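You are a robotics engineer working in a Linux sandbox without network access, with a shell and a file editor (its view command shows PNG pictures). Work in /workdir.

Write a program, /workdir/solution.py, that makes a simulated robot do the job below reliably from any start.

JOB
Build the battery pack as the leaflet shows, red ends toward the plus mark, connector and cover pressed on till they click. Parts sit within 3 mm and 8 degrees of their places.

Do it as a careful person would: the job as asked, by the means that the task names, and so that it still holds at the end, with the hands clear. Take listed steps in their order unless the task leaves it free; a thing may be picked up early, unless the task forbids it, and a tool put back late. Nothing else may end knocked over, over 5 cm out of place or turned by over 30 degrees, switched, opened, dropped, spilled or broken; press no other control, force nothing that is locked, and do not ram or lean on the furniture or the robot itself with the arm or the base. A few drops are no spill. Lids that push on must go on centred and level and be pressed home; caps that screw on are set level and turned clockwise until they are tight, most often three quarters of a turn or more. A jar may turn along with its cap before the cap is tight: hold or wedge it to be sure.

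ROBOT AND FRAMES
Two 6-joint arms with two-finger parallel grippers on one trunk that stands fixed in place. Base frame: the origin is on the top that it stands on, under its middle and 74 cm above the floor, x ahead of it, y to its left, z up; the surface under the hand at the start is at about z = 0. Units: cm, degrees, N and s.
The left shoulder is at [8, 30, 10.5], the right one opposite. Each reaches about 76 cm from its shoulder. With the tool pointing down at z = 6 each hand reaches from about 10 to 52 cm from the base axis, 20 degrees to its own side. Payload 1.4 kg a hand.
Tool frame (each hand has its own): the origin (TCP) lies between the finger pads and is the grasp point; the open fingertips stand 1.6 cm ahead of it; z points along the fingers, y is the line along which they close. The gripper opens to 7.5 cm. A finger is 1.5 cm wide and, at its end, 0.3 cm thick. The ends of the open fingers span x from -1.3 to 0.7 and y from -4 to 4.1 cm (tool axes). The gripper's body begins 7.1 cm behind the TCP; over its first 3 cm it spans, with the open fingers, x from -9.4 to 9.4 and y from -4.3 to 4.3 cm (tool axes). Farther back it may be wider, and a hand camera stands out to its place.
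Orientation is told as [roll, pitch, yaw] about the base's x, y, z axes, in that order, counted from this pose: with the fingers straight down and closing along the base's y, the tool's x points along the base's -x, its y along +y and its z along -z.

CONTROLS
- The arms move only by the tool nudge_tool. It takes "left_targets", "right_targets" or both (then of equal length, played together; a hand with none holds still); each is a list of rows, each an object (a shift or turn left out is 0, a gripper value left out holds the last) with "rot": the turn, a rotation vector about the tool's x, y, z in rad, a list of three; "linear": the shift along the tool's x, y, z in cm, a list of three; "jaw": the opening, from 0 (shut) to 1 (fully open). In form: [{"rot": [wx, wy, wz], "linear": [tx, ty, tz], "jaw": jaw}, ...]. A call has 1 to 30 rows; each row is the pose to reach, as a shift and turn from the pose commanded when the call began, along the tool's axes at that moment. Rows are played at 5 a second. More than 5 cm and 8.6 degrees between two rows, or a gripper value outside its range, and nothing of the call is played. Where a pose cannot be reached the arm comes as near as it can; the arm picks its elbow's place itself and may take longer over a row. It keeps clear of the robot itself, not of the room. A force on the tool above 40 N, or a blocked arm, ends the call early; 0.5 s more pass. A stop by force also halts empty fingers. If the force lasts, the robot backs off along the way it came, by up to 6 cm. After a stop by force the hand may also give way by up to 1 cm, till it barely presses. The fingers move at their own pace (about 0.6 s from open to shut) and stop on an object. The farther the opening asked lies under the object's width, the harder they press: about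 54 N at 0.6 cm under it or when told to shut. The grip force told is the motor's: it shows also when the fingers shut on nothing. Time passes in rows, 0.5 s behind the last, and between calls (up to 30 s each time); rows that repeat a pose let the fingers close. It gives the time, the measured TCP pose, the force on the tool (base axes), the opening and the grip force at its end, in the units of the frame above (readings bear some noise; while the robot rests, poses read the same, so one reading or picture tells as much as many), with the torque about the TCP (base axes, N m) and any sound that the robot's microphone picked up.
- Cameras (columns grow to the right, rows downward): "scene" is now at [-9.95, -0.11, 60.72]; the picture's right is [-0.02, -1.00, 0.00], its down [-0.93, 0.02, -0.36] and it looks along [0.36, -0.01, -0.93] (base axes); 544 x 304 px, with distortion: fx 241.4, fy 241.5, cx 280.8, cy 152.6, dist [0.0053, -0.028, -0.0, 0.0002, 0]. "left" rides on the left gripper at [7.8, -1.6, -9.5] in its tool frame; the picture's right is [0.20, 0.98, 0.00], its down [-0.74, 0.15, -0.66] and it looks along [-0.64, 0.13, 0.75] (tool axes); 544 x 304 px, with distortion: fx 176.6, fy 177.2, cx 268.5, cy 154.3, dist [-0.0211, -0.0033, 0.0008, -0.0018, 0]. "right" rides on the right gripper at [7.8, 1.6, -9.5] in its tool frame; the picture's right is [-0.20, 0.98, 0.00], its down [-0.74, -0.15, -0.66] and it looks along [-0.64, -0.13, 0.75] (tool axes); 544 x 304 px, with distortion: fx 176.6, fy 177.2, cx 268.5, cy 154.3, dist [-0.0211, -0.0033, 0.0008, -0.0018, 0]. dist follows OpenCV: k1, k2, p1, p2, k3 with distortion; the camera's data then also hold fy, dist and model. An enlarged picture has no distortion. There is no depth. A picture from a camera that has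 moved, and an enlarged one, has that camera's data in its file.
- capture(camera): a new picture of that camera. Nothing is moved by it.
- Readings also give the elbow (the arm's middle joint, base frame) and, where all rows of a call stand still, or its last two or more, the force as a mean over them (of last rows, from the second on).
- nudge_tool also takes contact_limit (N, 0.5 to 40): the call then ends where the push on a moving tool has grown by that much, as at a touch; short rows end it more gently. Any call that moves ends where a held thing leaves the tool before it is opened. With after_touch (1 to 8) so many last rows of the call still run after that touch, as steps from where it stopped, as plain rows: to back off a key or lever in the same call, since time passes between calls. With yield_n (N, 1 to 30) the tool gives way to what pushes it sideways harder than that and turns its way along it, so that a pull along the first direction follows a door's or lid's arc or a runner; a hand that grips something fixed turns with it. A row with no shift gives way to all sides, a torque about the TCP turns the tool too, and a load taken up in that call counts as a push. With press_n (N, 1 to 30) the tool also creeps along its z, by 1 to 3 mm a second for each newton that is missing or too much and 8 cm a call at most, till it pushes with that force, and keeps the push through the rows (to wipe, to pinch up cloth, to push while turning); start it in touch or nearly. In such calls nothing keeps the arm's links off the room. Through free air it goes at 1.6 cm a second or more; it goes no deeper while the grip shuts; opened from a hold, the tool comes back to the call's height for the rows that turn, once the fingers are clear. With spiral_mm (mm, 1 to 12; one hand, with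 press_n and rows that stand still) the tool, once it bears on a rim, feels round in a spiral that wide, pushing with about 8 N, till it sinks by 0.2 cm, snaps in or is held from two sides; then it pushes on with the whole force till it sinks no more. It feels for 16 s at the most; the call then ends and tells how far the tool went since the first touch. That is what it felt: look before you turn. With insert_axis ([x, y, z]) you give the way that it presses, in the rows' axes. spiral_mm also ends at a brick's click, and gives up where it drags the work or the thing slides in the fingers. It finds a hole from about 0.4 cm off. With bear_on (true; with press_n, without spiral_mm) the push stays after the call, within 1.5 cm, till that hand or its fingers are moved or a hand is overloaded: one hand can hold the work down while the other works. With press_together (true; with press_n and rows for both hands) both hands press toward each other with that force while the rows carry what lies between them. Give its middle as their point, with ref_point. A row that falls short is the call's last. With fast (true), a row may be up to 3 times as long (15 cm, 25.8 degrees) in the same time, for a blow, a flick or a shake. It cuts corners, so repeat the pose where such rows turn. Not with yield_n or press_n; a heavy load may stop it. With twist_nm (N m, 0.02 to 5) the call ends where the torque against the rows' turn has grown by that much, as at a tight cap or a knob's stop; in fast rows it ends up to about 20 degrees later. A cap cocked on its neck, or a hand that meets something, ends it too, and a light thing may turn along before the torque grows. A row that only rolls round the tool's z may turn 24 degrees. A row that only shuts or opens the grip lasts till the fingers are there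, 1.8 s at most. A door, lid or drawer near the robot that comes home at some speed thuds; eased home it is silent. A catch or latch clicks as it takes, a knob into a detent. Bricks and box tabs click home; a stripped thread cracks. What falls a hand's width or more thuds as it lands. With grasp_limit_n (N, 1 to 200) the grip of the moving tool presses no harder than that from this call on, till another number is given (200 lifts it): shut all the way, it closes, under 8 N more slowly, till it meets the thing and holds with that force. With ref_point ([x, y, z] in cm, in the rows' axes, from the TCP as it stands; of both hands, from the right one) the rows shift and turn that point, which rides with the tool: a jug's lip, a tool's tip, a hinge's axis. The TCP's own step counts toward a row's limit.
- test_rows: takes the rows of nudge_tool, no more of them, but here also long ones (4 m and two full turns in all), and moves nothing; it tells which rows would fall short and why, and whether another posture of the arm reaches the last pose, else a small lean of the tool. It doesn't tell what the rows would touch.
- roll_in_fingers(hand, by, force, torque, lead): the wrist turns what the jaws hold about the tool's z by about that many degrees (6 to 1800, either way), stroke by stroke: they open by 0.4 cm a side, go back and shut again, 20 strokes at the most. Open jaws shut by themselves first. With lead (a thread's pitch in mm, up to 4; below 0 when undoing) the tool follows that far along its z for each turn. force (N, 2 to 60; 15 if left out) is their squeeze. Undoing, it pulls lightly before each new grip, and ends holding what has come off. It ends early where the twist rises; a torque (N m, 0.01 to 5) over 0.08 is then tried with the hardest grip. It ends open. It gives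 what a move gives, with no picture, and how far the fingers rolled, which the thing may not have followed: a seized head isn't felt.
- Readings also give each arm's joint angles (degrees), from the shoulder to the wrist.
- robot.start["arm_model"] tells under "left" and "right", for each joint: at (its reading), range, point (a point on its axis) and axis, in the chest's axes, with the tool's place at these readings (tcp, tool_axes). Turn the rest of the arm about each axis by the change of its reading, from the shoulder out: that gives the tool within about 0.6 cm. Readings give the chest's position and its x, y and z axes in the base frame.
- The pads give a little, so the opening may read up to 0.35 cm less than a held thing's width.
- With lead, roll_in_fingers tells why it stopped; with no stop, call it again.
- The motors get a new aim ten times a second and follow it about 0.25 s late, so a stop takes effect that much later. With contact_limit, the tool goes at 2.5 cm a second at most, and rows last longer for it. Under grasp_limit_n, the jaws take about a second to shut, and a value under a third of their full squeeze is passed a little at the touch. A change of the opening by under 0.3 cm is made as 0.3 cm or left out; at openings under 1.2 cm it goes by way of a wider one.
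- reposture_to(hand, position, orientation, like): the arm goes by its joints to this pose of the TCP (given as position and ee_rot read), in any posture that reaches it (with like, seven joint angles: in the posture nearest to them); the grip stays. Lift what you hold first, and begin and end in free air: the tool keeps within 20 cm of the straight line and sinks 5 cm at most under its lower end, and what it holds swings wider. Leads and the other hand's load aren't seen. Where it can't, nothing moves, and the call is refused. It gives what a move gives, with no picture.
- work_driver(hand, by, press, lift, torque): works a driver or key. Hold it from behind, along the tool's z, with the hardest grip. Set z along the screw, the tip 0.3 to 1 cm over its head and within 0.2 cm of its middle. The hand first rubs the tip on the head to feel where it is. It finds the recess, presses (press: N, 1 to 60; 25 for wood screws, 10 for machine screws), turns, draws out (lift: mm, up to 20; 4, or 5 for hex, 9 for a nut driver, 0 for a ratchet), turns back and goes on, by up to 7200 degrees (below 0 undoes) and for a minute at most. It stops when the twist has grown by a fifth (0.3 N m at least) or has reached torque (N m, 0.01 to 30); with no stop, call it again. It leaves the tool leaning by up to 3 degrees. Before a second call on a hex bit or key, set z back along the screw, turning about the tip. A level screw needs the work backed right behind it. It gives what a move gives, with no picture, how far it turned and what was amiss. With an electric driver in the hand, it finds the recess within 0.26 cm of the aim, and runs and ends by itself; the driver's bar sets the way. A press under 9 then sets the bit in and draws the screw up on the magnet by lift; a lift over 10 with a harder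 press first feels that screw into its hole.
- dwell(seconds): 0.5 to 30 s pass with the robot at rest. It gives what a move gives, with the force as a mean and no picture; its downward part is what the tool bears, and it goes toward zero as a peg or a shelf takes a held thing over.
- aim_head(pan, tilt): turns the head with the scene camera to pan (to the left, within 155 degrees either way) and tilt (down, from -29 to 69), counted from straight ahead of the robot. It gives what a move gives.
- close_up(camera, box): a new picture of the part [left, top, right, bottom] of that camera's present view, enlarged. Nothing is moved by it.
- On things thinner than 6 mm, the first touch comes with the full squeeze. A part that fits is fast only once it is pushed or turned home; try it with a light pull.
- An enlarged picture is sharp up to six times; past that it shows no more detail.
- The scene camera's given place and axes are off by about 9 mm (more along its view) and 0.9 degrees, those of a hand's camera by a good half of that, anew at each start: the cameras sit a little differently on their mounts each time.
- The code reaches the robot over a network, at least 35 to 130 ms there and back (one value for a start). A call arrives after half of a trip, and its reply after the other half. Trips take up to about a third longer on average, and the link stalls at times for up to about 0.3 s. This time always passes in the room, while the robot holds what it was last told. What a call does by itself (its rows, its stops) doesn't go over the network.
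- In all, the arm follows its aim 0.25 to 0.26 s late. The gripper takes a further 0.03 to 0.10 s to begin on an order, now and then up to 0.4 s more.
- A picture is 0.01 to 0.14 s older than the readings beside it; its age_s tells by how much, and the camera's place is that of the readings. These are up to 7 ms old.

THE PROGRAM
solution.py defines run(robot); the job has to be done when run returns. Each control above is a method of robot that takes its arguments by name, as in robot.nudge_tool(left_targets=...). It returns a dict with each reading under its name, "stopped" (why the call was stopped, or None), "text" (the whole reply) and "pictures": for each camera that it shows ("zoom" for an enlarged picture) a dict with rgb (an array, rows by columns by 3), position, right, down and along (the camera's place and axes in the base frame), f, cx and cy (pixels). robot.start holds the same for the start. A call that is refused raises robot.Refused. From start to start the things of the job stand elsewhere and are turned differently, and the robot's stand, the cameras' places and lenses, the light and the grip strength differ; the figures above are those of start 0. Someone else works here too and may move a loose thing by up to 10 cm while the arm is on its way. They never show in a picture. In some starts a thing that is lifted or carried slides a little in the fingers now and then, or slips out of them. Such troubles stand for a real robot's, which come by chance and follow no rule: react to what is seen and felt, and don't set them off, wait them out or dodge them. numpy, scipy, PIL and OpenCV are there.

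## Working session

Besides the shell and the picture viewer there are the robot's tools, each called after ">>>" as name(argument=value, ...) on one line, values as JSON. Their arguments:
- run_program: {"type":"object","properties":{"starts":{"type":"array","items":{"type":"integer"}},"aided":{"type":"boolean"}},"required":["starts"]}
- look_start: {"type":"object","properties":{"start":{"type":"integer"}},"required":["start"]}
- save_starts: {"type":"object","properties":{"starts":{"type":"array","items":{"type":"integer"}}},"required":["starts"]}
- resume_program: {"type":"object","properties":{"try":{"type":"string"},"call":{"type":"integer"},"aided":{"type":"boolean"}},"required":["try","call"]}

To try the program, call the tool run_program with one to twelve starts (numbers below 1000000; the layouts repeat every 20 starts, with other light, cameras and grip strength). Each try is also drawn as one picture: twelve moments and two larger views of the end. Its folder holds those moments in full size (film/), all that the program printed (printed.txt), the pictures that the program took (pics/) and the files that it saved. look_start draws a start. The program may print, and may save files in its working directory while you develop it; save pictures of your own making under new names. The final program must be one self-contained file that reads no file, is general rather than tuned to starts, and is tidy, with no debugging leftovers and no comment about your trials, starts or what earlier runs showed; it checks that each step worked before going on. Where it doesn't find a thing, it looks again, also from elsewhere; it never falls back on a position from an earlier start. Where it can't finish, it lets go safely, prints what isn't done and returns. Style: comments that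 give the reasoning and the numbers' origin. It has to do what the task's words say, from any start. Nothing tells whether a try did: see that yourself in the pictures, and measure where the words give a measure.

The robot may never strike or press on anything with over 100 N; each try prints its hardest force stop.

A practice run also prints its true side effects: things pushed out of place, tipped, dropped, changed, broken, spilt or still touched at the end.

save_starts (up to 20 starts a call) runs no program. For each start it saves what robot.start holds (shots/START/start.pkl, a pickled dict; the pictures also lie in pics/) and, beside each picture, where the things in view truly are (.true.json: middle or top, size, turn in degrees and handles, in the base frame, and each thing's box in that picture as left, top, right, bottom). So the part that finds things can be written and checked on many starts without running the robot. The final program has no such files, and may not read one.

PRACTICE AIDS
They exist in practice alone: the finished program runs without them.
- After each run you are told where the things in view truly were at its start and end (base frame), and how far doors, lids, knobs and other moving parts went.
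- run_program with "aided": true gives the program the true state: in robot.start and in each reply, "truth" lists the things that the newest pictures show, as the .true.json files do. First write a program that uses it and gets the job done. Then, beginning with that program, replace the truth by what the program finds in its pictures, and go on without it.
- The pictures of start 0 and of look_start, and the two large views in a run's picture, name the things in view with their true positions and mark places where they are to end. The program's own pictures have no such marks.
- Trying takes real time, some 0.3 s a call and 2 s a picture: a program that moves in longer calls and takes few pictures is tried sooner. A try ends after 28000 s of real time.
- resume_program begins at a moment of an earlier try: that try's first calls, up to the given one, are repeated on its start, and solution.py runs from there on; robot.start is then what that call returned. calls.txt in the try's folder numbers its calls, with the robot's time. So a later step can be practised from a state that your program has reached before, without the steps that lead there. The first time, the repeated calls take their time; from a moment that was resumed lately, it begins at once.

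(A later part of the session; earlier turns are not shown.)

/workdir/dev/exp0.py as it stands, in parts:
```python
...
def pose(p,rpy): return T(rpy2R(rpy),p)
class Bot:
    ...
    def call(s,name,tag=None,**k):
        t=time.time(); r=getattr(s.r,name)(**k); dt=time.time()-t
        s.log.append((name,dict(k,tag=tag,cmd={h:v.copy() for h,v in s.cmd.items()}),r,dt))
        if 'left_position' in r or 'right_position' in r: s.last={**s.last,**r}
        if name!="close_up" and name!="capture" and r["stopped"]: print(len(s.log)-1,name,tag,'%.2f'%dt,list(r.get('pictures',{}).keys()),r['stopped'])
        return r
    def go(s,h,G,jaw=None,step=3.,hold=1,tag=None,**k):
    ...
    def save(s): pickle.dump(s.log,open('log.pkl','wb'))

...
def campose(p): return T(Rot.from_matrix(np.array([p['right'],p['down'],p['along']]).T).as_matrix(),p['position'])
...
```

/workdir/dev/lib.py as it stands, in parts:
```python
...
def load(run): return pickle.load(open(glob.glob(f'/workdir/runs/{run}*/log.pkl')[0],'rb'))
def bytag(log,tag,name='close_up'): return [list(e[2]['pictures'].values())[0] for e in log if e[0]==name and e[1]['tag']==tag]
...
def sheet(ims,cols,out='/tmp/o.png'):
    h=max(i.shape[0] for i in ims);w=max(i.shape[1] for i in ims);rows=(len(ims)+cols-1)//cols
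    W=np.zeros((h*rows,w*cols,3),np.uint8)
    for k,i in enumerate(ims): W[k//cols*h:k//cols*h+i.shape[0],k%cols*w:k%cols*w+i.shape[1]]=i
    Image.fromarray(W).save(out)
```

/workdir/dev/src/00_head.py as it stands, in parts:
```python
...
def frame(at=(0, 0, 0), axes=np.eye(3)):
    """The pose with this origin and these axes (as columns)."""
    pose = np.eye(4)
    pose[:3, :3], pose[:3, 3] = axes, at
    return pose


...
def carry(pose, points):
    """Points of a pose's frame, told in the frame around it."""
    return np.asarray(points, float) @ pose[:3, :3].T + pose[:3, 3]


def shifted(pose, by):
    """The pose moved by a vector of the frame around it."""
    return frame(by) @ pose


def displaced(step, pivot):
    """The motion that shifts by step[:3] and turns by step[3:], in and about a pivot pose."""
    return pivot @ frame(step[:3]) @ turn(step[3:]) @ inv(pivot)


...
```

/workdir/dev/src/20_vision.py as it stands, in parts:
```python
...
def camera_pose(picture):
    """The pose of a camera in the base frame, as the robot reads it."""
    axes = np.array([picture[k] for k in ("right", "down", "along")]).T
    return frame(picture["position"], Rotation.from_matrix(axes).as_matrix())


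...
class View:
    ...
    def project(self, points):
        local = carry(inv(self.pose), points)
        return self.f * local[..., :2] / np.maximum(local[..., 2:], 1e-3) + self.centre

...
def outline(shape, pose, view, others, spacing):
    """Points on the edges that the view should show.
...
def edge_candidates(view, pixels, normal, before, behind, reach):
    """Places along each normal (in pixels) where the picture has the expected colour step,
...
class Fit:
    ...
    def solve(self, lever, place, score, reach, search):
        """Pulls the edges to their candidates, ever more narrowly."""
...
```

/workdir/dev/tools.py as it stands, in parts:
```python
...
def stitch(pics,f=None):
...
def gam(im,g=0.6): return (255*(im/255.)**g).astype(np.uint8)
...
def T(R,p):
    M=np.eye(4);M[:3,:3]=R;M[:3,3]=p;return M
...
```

>>> run_program(starts=[7], aided=true)

```text
start 7: the program ran to its end; ended at 41 s after 78 calls; force stops 0; side effects: none; picture: runs/008_start7/film.png
truly, at the start (base frame, cm): battery cell middle [25.9, 12.5, 1.5], turned 90.0 degrees; battery cell middle [25.9, 7.9, 1.5], turned 90.0 degrees; battery cell middle [25.9, 3.3, 1.5], turned 90.0 degrees; battery cell middle [25.9, -1.3, 1.5], turned 90.0 degrees; battery cell middle [25.9, -5.9, 1.5], turned 90.0 degrees; battery cell middle [25.9, -10.5, 1.5], turned 90.0 degrees; blue contact plate middle [25.9, -26.9, 1.4], turned -90.0 degrees; white contact plate middle [25.9, -16.5, 1.4], turned -90.0 degrees; white contact plate middle [25.9, -32.1, 1.4], turned -90.0 degrees; red contact plate middle [25.9, -21.7, 1.4], turned -90.0 degrees; protection board middle [40.0, -38.7, 0.9], turned 41.0 degrees; battery connector middle [17.6, -11.9, 0.8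], turned -51.0 degrees; battery cover middle [46.9, 5.7, 0.6], turned -80.0 degrees; lid hinge middle [38.9, 31.0, 1.4], turned 0.0 degrees; lid hinge middle [38.9, 26.0, 1.4], turned 0.0 degrees; speaker middle [38.9, 37.3, 1.4], turned -90.0 degrees
truly, at the end (base frame, cm): battery cell middle [25.9, 12.5, 1.5], turned 90.0 degrees; battery cell middle [25.9, 7.9, 1.5], turned 90.0 degrees; battery cell middle [25.9, 3.3, 1.5], turned 90.0 degrees; battery cell middle [25.9, -1.3, 1.5], turned 90.0 degrees; battery cell middle [25.9, -5.9, 1.5], turned 90.0 degrees; battery cell middle [25.9, -10.5, 1.5], turned 90.0 degrees; blue contact plate middle [25.9, -26.9, 1.4], turned -90.0 degrees; white contact plate middle [25.9, -16.5, 1.4], turned -90.0 degrees; white contact plate middle [25.9, -32.1, 1.4], turned -90.0 degrees; red contact plate middle [25.9, -21.7, 1.4], turned -90.0 degrees; battery connector middle [17.6, -11.9, 0.8], turned -51.0 degrees; battery cover middle [46.9, 5.7, 0.6], turned -80.0 degrees; coin cell middle [31.4, 23.0, 1.0], turned -90.0 degrees; lid hinge middle [38.9, 26.0, 1.4], turned 0.0 degrees; port board middle [31.4, 28.5, 1.3], turned -90.0 degrees; memory stick middle [24.6, 29.8, 1.0], turned -90.0 degrees
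[34.23367106 -1.64977515 12.33601248]
```

```bash
cd /workdir/dev; cat > t4.py <<'EOF'
from lib import *
import tools
L=load('008')
ims=[]
for t in ['Y0','Y45','Y90','Y135']:
    P=bytag(L,t);q=tools.stitch(P,f=np.median([p['f'] for p in P]));print(t,len(P),q['rgb'].shape,q['f'],q['cx'],q['cy'])
    im=tools.gam(np.clip(q['rgb']*1.3,0,255),.55);ims.append(im)
for t in ['right1','right0.3','left1','left0']:
    P=bytag(L,t)
    ims+=[tools.gam(np.clip(p['rgb']*1.3,0,255),.55) for p in P[2:]]
sheet(ims,4)
p=bytag(L,'full')[0];print({k:v for k,v in p.items() if k!='rgb'},p['rgb'].shape)
p=bytag(L,'full','capture')[0];print({k:v for k,v in p.items() if k!='rgb'},p['rgb'].shape)
EOF
python3 t4.py
```

```text
Y0 2 (496, 561, 3) 1006.5 291.3183807439825 12.686135371179038
Y45 2 (496, 561, 3) 1006.5 291.3183807439825 12.0867903930131
Y90 2 (496, 561, 3) 1006.5 291.3183807439825 12.0867903930131
Y135 2 (496, 561, 3) 1007.05 290.85885245901636 12.09339519650655
{'position': array([ 33.26, -10.78,  16.03]), 'right': array([-0.9  ,  0.437,  0.013]), 'down': array([0.34, 0.68, 0.65]), 'along': array([ 0.275,  0.589, -0.76 ]), 'f': 145.8, 'cx': 257.3, 'cy': 158.6, 'age_s': 0.025} (307, 544, 3)
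{'position': array([ 33.26, -10.78,  16.03]), 'right': array([-0.9  ,  0.437,  0.013]), 'down': array([0.34, 0.68, 0.65]), 'along': array([ 0.275,  0.589, -0.76 ]), 'f': 176.6, 'cx': 268.5, 'cy': 154.3, 'fy': 177.2, 'dist': array([-0.021, -0.003,  0.001, -0.002,  0.   ]), 'model': 'radial', 'age_s': 0.018} (304, 544, 3)
```

View /tmp/o.png

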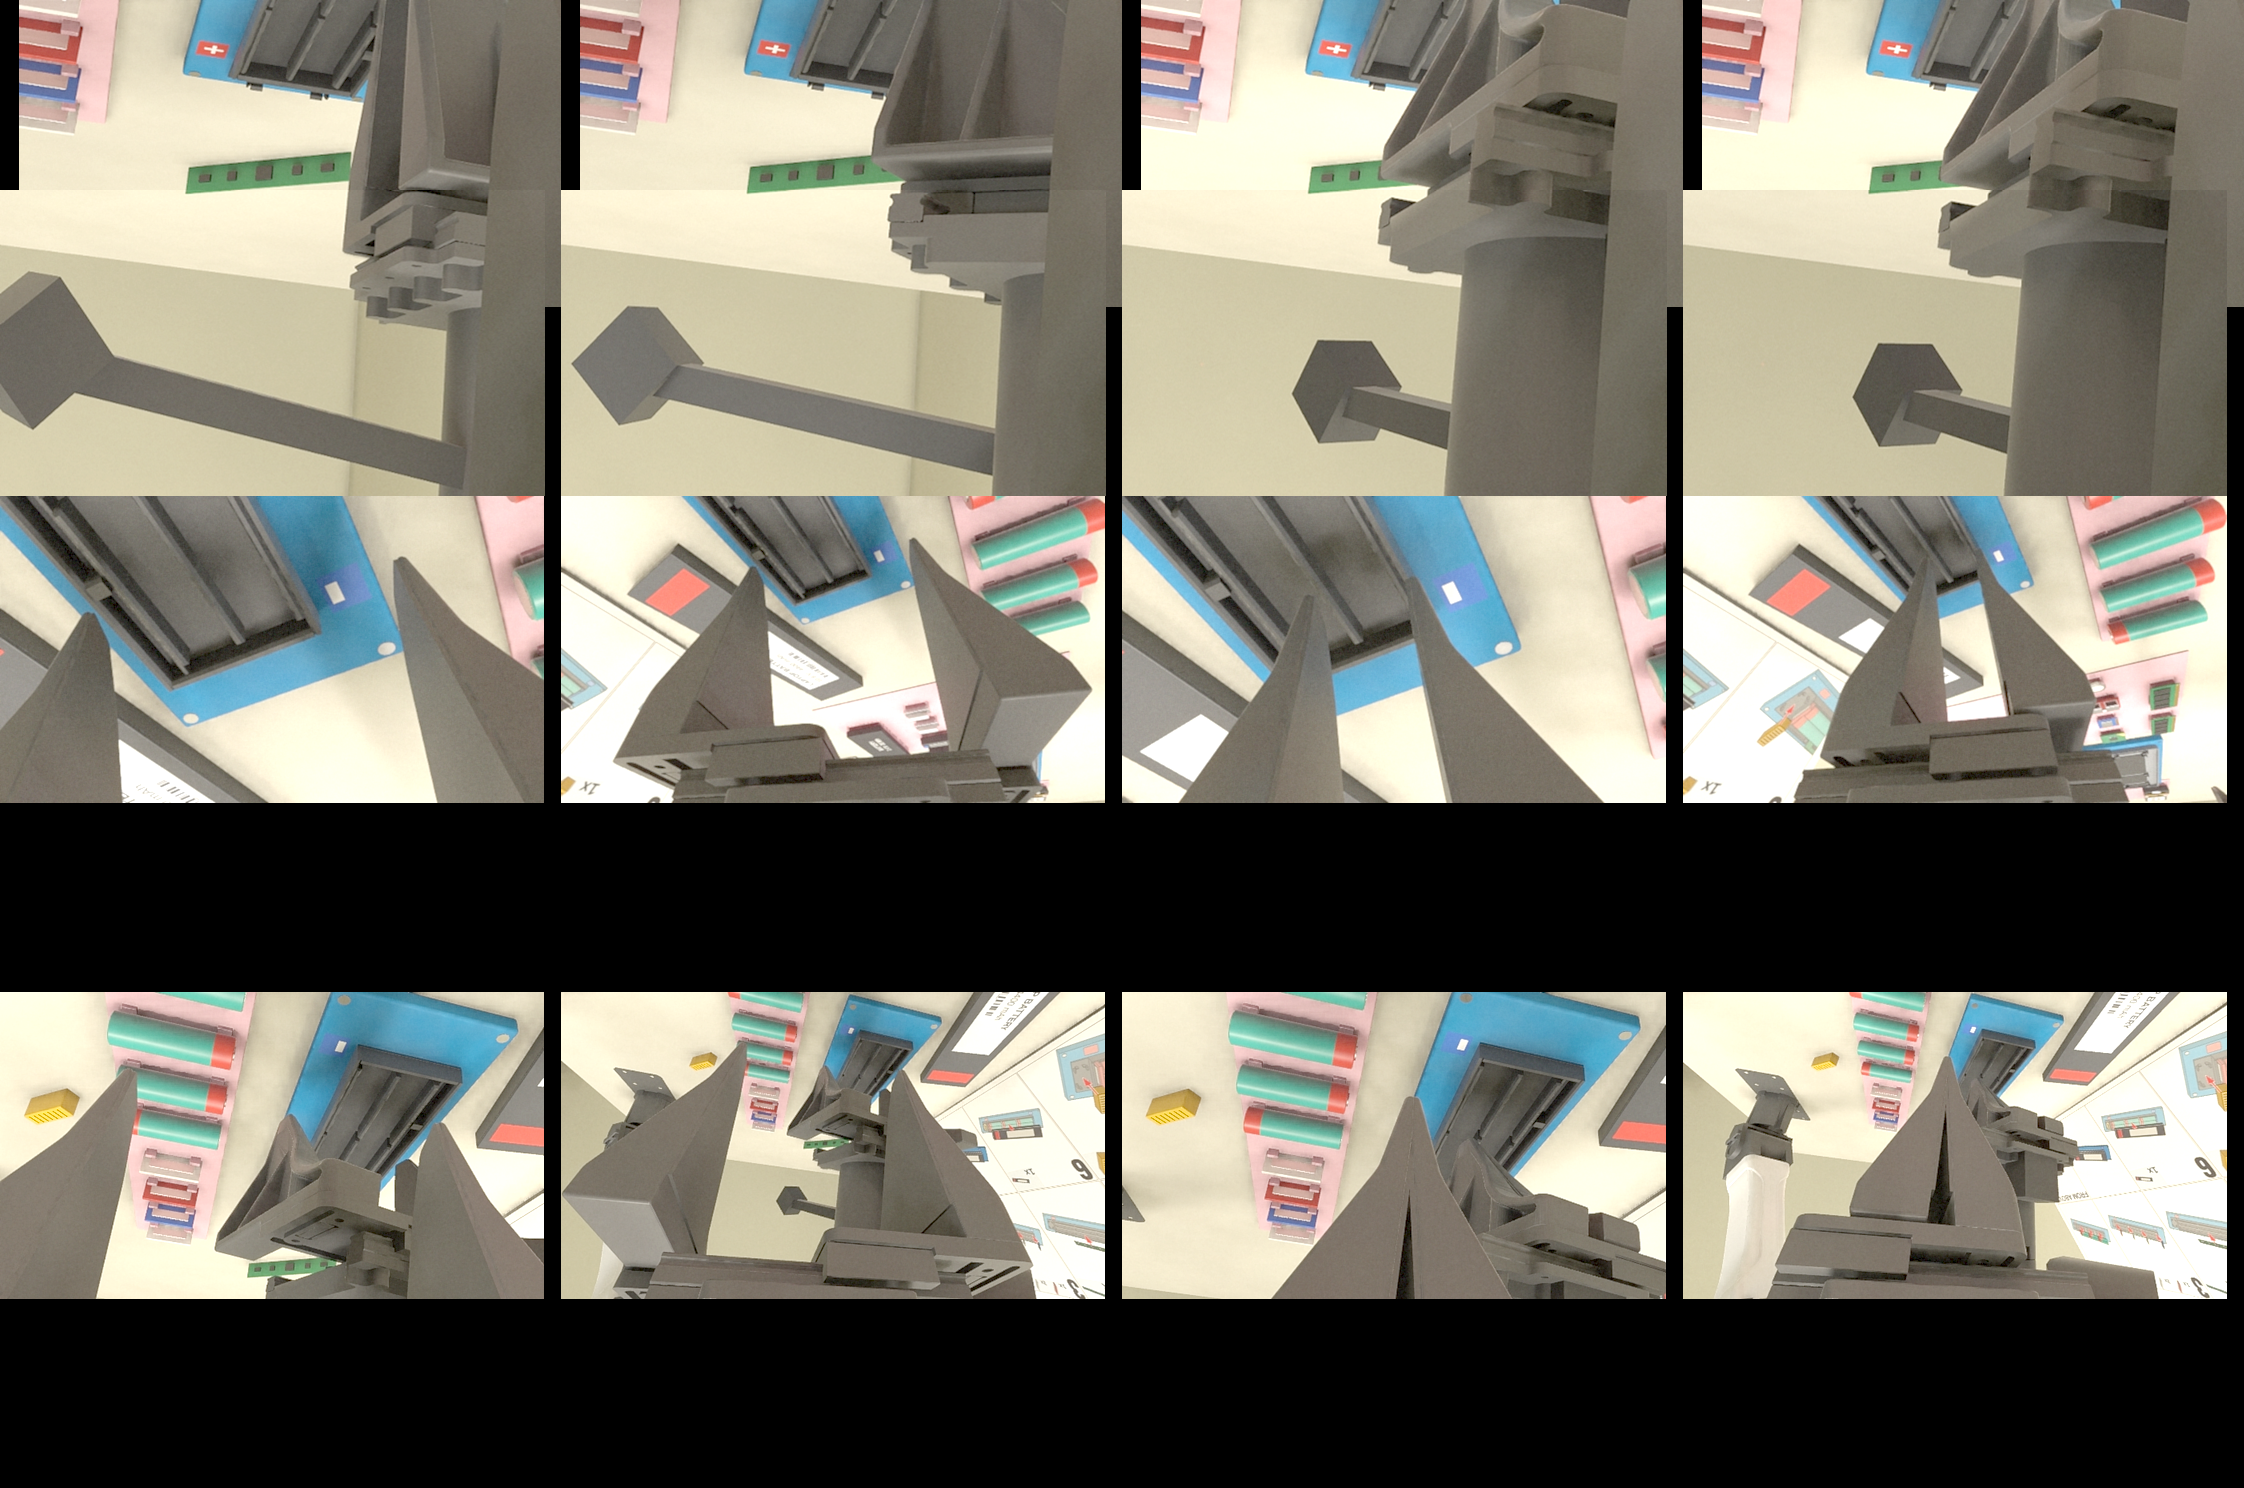

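```bash
cd /workdir; python3 - <<'EOF'
import pickle
L=pickle.load(open('runs/008_start7/log.pkl','rb'))
for e in L:
    if e[0]=='nudge_tool':
        t=[l for l in e[2]['text'].split('\n') if not l.startswith(('left_','right_','chest','head','clock','right joints','left joints'))]
        if t: print(t,e[2]['right_ee_rot'],e[2]['right_joint angles'],e[2]['left_joint angles'])
print(L[0][2]['arm_model']['right'])
EOF
cat dev/exp0.py > solution.py; cat >> solution.py <<'EOF'

def run(robot):
    b=Bot(robot)
    b.go('left',pose([32,28,22],[0,0,0]));b.go('right',pose([32,-28,22],[0,0,0]))
    b.go('left',pose([20,8,20],[0,-25,-80]))
    p=b.call('capture',tag='w',camera='left')['pictures']['left'];C=campose(p)
    P=C[:3,3]+C[:3,:3]@np.array([-.05,.06,1])*25;print(P)
    for yaw in (-20,0,20,45,70):
        G=pose(P,[0,0,yaw])
        r=b.go('right',G,jaw=0.4,hold=4);print(r['right_position'],r['right_ee_rot'])
        t='Y%d'%yaw
        b.call('capture',tag=t,camera='left')
        for box in ([205,115,300,168],[205,155,300,208]):
            b.call('close_up',tag=t,camera='left',box=box)
    b.go('right',pose(P+[0,-10,0],[0,0,0]),jaw=1.,hold=4)
    b.go('right',pose([24,-40,16],[0,0,0]),jaw=1.,hold=4)
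    b.go('left',pose([14,12,14],[0,20,-70]),jaw=1.,hold=4)
    for j in (1,.6,.3,0.):
        for h in('right','left'):
            b.go(h,b.cmd[h],jaw=j,hold=4)
            b.call('capture',tag='%s%g'%(h,j),camera=h)
            for box in ([200,105,290,155],[255,95,345,145],[190,100,370,200],[100,95,440,285]):
                if h=='left': box=[537-box[2],box[1],537-box[0],box[3]]
                b.call('close_up',tag='%s%g'%(h,j),camera=h,box=box)
    b.save()
EOF
```

```text
['left hand out of reach, approached as far as the arm can: row 3 (row 3: joint 4 at its end (1 is at the shoulder); short by 1.8 cm and 0.0 degrees)'] [0.2, 1.8, 0.2] [0.5, 26.4, 0.0, 72.3, 83.0, 89.8, 0.3] [1.6, 17.9, 0.0, 74.9, 87.7, 89.7, 1.5]
['right hand out of reach, approached as far as the arm can: row 3 (row 3: joint 4 at its end (1 is at the shoulder); short by 2.6 cm and 0.0 degrees)'] [0.2, 0.8, 0.3] [1.4, 19.4, 0.0, 73.7, 87.7, 89.8, 1.1] [1.6, 17.9, 0.0, 74.9, 87.7, 89.7, 1.5]
['right hand out of reach, approached as far as the arm can: row 7 (row 7: the arm would meet the other arm; short by 0.0 cm and 5.0 degrees)'] [1.2, 0.3, 84.5] [43.4, 46.2, 0.0, 54.1, 80.7, 89.2, -41.2] [31.4, 3.9, 0.0, 95.4, 67.2, 68.8, -55.4]
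['right hand out of reach, approached as far as the arm can: row 1 (row 1: the arm would meet the other arm; short by 0.0 cm and 6.0 degrees)'] [0.9, 0.2, 84.6] [43.5, 45.9, 0.0, 54.2, 80.6, 89.4, -41.1] [31.4, 3.9, 0.0, 95.4, 67.2, 68.8, -55.4]
['right hand out of reach, approached as far as the arm can: row 2 (row 2: the arm would meet the other arm; short by 1.2 cm and 5.0 degrees)'] [0.8, 0.3, 75.8] [43.7, 41.0, 0.0, 63.1, 76.7, 89.5, -32.1] [31.5, 3.9, 0.0, 95.5, 67.5, 68.5, -55.6]
['left hand out of reach, approached as far as the arm can: row 1 (row 1: the arm would meet the other arm; short by 1.2 cm and 3.0 degrees)'] [0.8, 0.3, 75.8] [43.8, 41.0, 0.0, 63.1, 76.7, 89.5, -32.1] [34.1, 3.2, 0.0, 97.1, 66.9, 71.4, -51.5]
{'at': [0.48, 26.4, 0.0, 72.35, 83.0, 89.81, 0.29], 'range': [[-148.0, 173.0], [-88.0, 118.0], [0.0, 0.0], [2.0, 175.0], [-88.0, 88.0], [2.0, 178.0], [-118.0, 118.0]], 'point': [[6.0, -30.0, -4.09], [8.0, -29.98, 0.0], [8.0, -29.98, 0.0], [19.74, -29.88, 23.65], [44.87, -29.67, 25.85], [48.59, -29.64, 18.33], [44.53, -29.66, 14.93]], 'axis': [[0.0, 0.0, 1.0], [-0.0084, 1.0, 0.0], [0.0, 0.0, 0.0], [-0.0084, 1.0, 0.0], [-0.0084, 1.0, 0.0], [-0.9995, -0.0084, 0.0306], [-0.0306, 0.003, -0.9995]], 'slides': [False, False, False, False, False, False, False], 'tcp': [39.73, -29.64, 1.97], 'tool_axes': [[-0.9995, -0.0033, 0.0306], [-0.0032, 1.0, 0.0031], [-0.0306, 0.003, -0.9995]]}
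```

>>> run_program(starts=[7], aided=true)

```text
start 7: the program ran to its end; ended at 43 s after 75 calls; force stops 0; side effects: none; picture: runs/009_start7/film.png
truly, at the start (base frame, cm): battery cell middle [25.9, 12.5, 1.5], turned 90.0 degrees; battery cell middle [25.9, 7.9, 1.5], turned 90.0 degrees; battery cell middle [25.9, 3.3, 1.5], turned 90.0 degrees; battery cell middle [25.9, -1.3, 1.5], turned 90.0 degrees; battery cell middle [25.9, -5.9, 1.5], turned 90.0 degrees; battery cell middle [25.9, -10.5, 1.5], turned 90.0 degrees; blue contact plate middle [25.9, -26.9, 1.4], turned -90.0 degrees; white contact plate middle [25.9, -16.5, 1.4], turned -90.0 degrees; white contact plate middle [25.9, -32.1, 1.4], turned -90.0 degrees; red contact plate middle [25.9, -21.7, 1.4], turned -90.0 degrees; protection board middle [40.0, -38.7, 0.9], turned 41.0 degrees; battery connector middle [17.6, -11.9, 0.8], turned -51.0 degrees; battery cover middle [46.9, 5.7, 0.6], turned -80.0 degrees; lid hinge middle [38.9, 31.0, 1.4], turned 0.0 degrees; lid hinge middle [38.9, 26.0, 1.4], turned 0.0 degrees; speaker middle [38.9, 37.3, 1.4], turned -90.0 degrees
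truly, at the end (base frame, cm): battery cell middle [25.9, 12.5, 1.5], turned 90.0 degrees; battery cell middle [25.9, 7.9, 1.5], turned 90.0 degrees; battery cell middle [25.9, 3.3, 1.5], turned 90.0 degrees; battery cell middle [25.9, -1.3, 1.5], turned 90.0 degrees; battery cell middle [25.9, -5.9, 1.5], turned 90.0 degrees; battery cell middle [25.9, -10.5, 1.5], turned 90.0 degrees; blue contact plate middle [25.9, -26.9, 1.4], turned -90.0 degrees; white contact plate middle [25.9, -16.5, 1.4], turned -90.0 degrees; white contact plate middle [25.9, -32.1, 1.4], turned -90.0 degrees; red contact plate middle [25.9, -21.7, 1.4], turned -90.0 degrees; protection board middle [40.0, -38.7, 0.9], turned 41.0 degrees; battery connector middle [17.6, -11.9, 0.8], turned -51.0 degrees; battery cover middle [46.9, 5.7, 0.6], turned -80.0 degrees; coin cell middle [31.4, 23.0, 1.0], turned -90.0 degrees; memory stick middle [24.6, 29.8, 1.0], turned -90.0 degrees; port board middle [31.4, 28.5, 1.3], turned -90.0 degrees
[26.86599975 -2.97617424 11.09640429]
[31.22, -4.13, 5.43] [-0.4, 0.8, -19.7]
[31.31, -3.99, 5.45] [0.1, 0.7, -0.2]
[31.34, -3.98, 5.47] [0.4, 0.4, 19.6]
[31.29, -4.08, 5.4] [0.6, 0.3, 44.7]
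[31.25, -4.09, 5.13] [0.9, 0.6, 69.9]
```

```bash
cd /workdir/dev; cat > t4.py <<'EOF'
from lib import *
import tools
L=load('009')
ims=[]
for t in ['Y-20','Y0','Y20','Y70']:
    P=bytag(L,t);q=tools.stitch(P,f=np.median([p['f'] for p in P]));print(t,len(P),q['rgb'].shape,q['f'],q['cx'],q['cy'])
    im=tools.gam(np.clip(q['rgb']*1.3,0,255),.55);ims.append(im)
for t in ['right1','right0.3','left1','left0']:
    P=bytag(L,t)
    ims+=[tools.gam(np.clip(p['rgb']*1.3,0,255),.55) for p in P[3:]]
sheet(ims,4)
EOF
python3 t4.py
```

```text
Y-20 2 (534, 543, 3) 1008.6 363.2 226.8
Y0 2 (534, 543, 3) 1008.6 363.2 226.8
Y20 2 (534, 543, 3) 1008.6 363.2 226.8
Y70 2 (534, 543, 3) 1008.6 363.2 226.8
```

View /tmp/o.png

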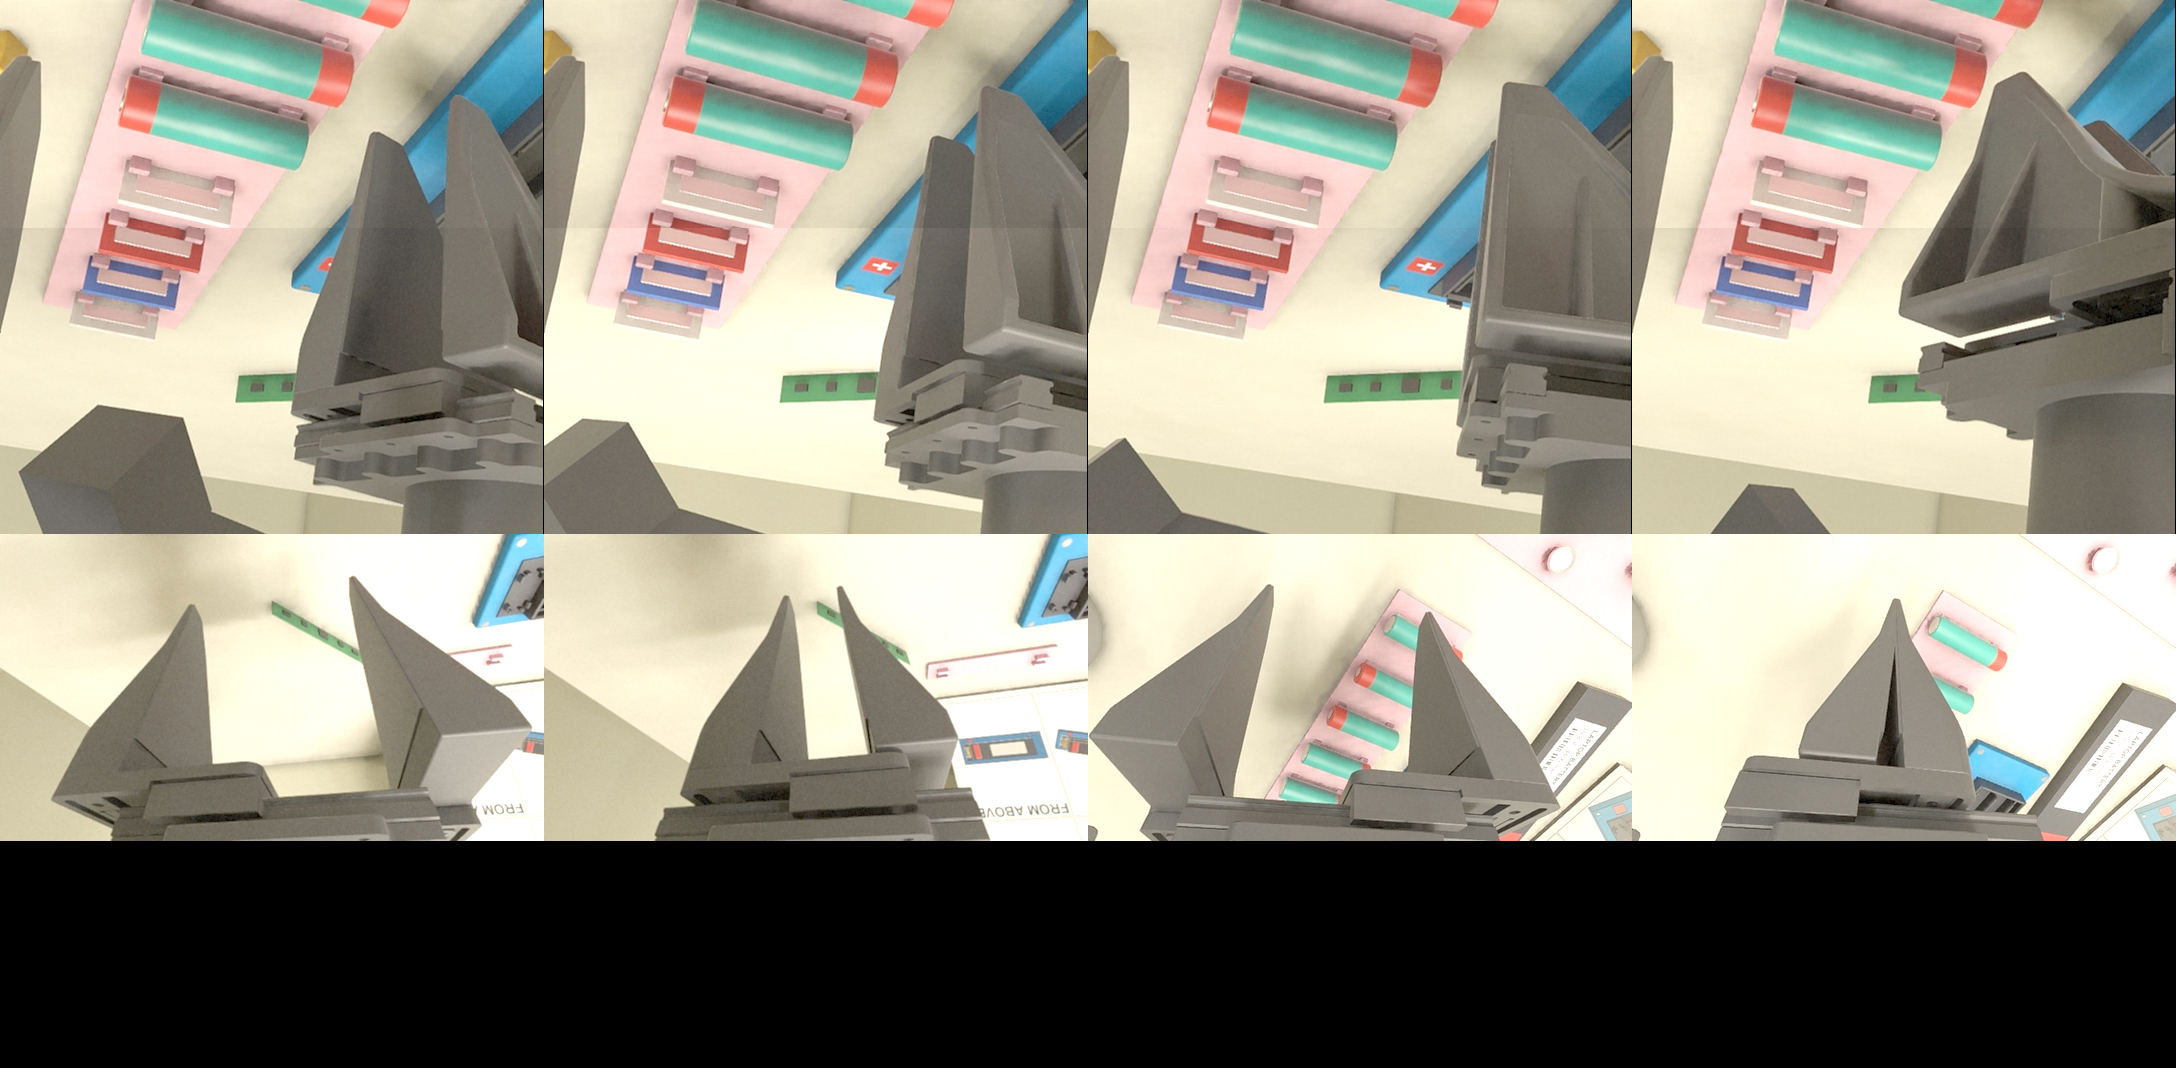

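```bash
cd /workdir/dev; cat >> lib.py <<'EOF'
def tool(r,h='right'): return frame(r[h+'_position'],Rotation.from_euler('xyz',r[h+'_ee_rot'],degrees=True).as_matrix()@np.diag([-1,1,-1]))
def state_before(log,pic):
    "last readings before a picture"
    last={}
    for e in log:
        last={**last,**e[2]}
        if any(p is pic for p in e[2].get('pictures',{}).values()): return last
EOF
cat > sba.py <<'EOF'
"""generic shape bundle adjustment"""
from lib import *
from scipy.spatial import cKDTree
def sba(build,par,sig,obs,poses,psig,reaches,verbose=True,spacing=4):
    """build(par,key)->Shape; obs: list of (view,key,poseid,pre,others): shape pose = pre@displaced(poses[id][0],poses[id][1])@poses[id][2]"""
    names=[k for k in par if sig.get(k,0)>0];par0=dict(par);par=dict(par)
    ids=list(poses);step={i:np.zeros(6) for i in ids}
    def P(o,st): 
        piv,base=poses[o[2]];return o[3]@displaced(st,piv)@base
    for reach in reaches:
        cache={}
        def shp(key,n=None):
            if (key,n) not in cache:
                q=dict(par)
                if n: q[n]+=.004
                cache[key,n]=build(q,key)
            return cache[key,n]
        N=len(names)+6*len(ids);A=[];b=[];w=[];stat=[]
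        for o in obs:
            v=o[0];po=P(o,step[o[2]])
            pts,nrm,bef,beh=outline(shp(o[1]),po,v,o[4],spacing)
            if len(pts)<4: stat.append((0,0,0));continue
            px=v.project(pts);pl,sc=edge_candidates(v,px,nrm,bef,beh,reach)
            k=np.argmax(sc*np.exp(-.5*(pl/reach)**2),1);pl=pl[np.arange(len(k)),k];sc=sc[np.arange(len(k)),k]
            J=np.zeros((len(px),N))
            for a,n in enumerate(names):
                p2,n2=outline(shp(o[1],n),po,v,o[4],spacing)[:2];u2=v.project(p2)
                d,j=cKDTree(np.c_[u2,30*n2]).query(np.c_[px,30*nrm])
                J[:,a]=np.where(d<spacing*.9,np.sum((u2[j]-px)*n2[j],1)/.004,0)
            loc=carry(inv(po),pts)
            for a in range(6):
                J[:,len(names)+6*ids.index(o[2])+a]=np.sum((v.project(carry(P(o,step[o[2]]+1e-3*np.eye(6)[a]),loc))-px)*nrm,1)*1e3
            ok=sc>.15;A.append(J[ok]);b.append(pl[ok]);w.append(sc[ok]);stat.append((len(px),ok.mean().round(2),np.median(np.abs(pl[ok])).round(2) if ok.any() else 0))
        A=np.vstack(A);b=np.concatenate(b);w=np.concatenate(w)
        pr=np.r_[[1/sig[n]**2 for n in names],np.concatenate([1/np.array(psig[i],float)**2 for i in ids])]
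        cur=np.r_[[par[n]-par0[n] for n in names],np.concatenate([step[i] for i in ids])]
        d=np.zeros(N)
        for c in np.geomspace(reach,max(.4,reach/6),8):
            ww=w/(1+((b-A@d)/c)**2)**2/max(c,.5)**2*.3
            H=A.T@(A*ww[:,None])+np.diag(pr);d=np.linalg.solve(H,A.T@(ww*b)-pr*cur)
        for a,n in enumerate(names): par[n]+=d[a]
        for a,i in enumerate(ids): step[i]=step[i]+d[len(names)+6*a:][:6]
        if verbose: print(reach,len(b),'med',np.median(np.abs(b-A@d)).round(3),flush=True)
    err=np.sqrt(np.diag(inv(H)))
    if verbose:
        print(' '.join('%s=%.3f(%.3f)'%(n,par[n],err[a]) for a,n in enumerate(names)))
        for i in ids: print(i,step[i])
        print([tuple(map(float,s)) for s in stat])
    return par,[P(o,step[o[2]]) for o in obs],step
EOF
cat > fing.py <<'EOF'
from sba import *
import tools
L=load('009');L6=load('006');W=np.array([185,171,138.]);I=np.eye(4);tab=[(TABLE_TOP,shifted(I,[0,0,-1]))]
for t in ['right1','left1']:
    p=bytag(L,t)[2];h=t[:-1];s=state_before(L,p);C=inv(tool(s,h))@camera_pose(p);print(C,s[h+'_finger_gap'])
import tools
P=[bytag(L,t)[k] for t in ('right1','right0') for k in (0,1)]+[bytag(L,t)[2] for t in ('right1','right0.3')]
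sheet([cv2.resize(tools.gam(np.clip(p['rgb']*1.6,0,255),.6),None,fx=2,fy=2,interpolation=cv2.INTER_CUBIC) for p in P],2)
for p in P: print(p['f'],p['cx'],p['cy'])
EOF
python3 fing.py
```

```text
[[-0.202 -0.739 -0.642  7.806]
 [ 0.979 -0.154 -0.131  1.506]
 [-0.002 -0.656  0.755 -9.413]
 [ 0.     0.     0.     1.   ]] 7.49
[[ 0.204 -0.739 -0.642  7.778]
 [ 0.979  0.154  0.133 -1.75 ]
 [ 0.    -0.656  0.755 -9.484]
 [ 0.     0.     0.     1.   ]] 7.49
1063.7 413.9 299.9
1058.8 80.9 359.8
1063.7 413.9 299.9
1058.8 80.9 359.8
528.8 235.8 166.7
528.8 235.8 166.7
```

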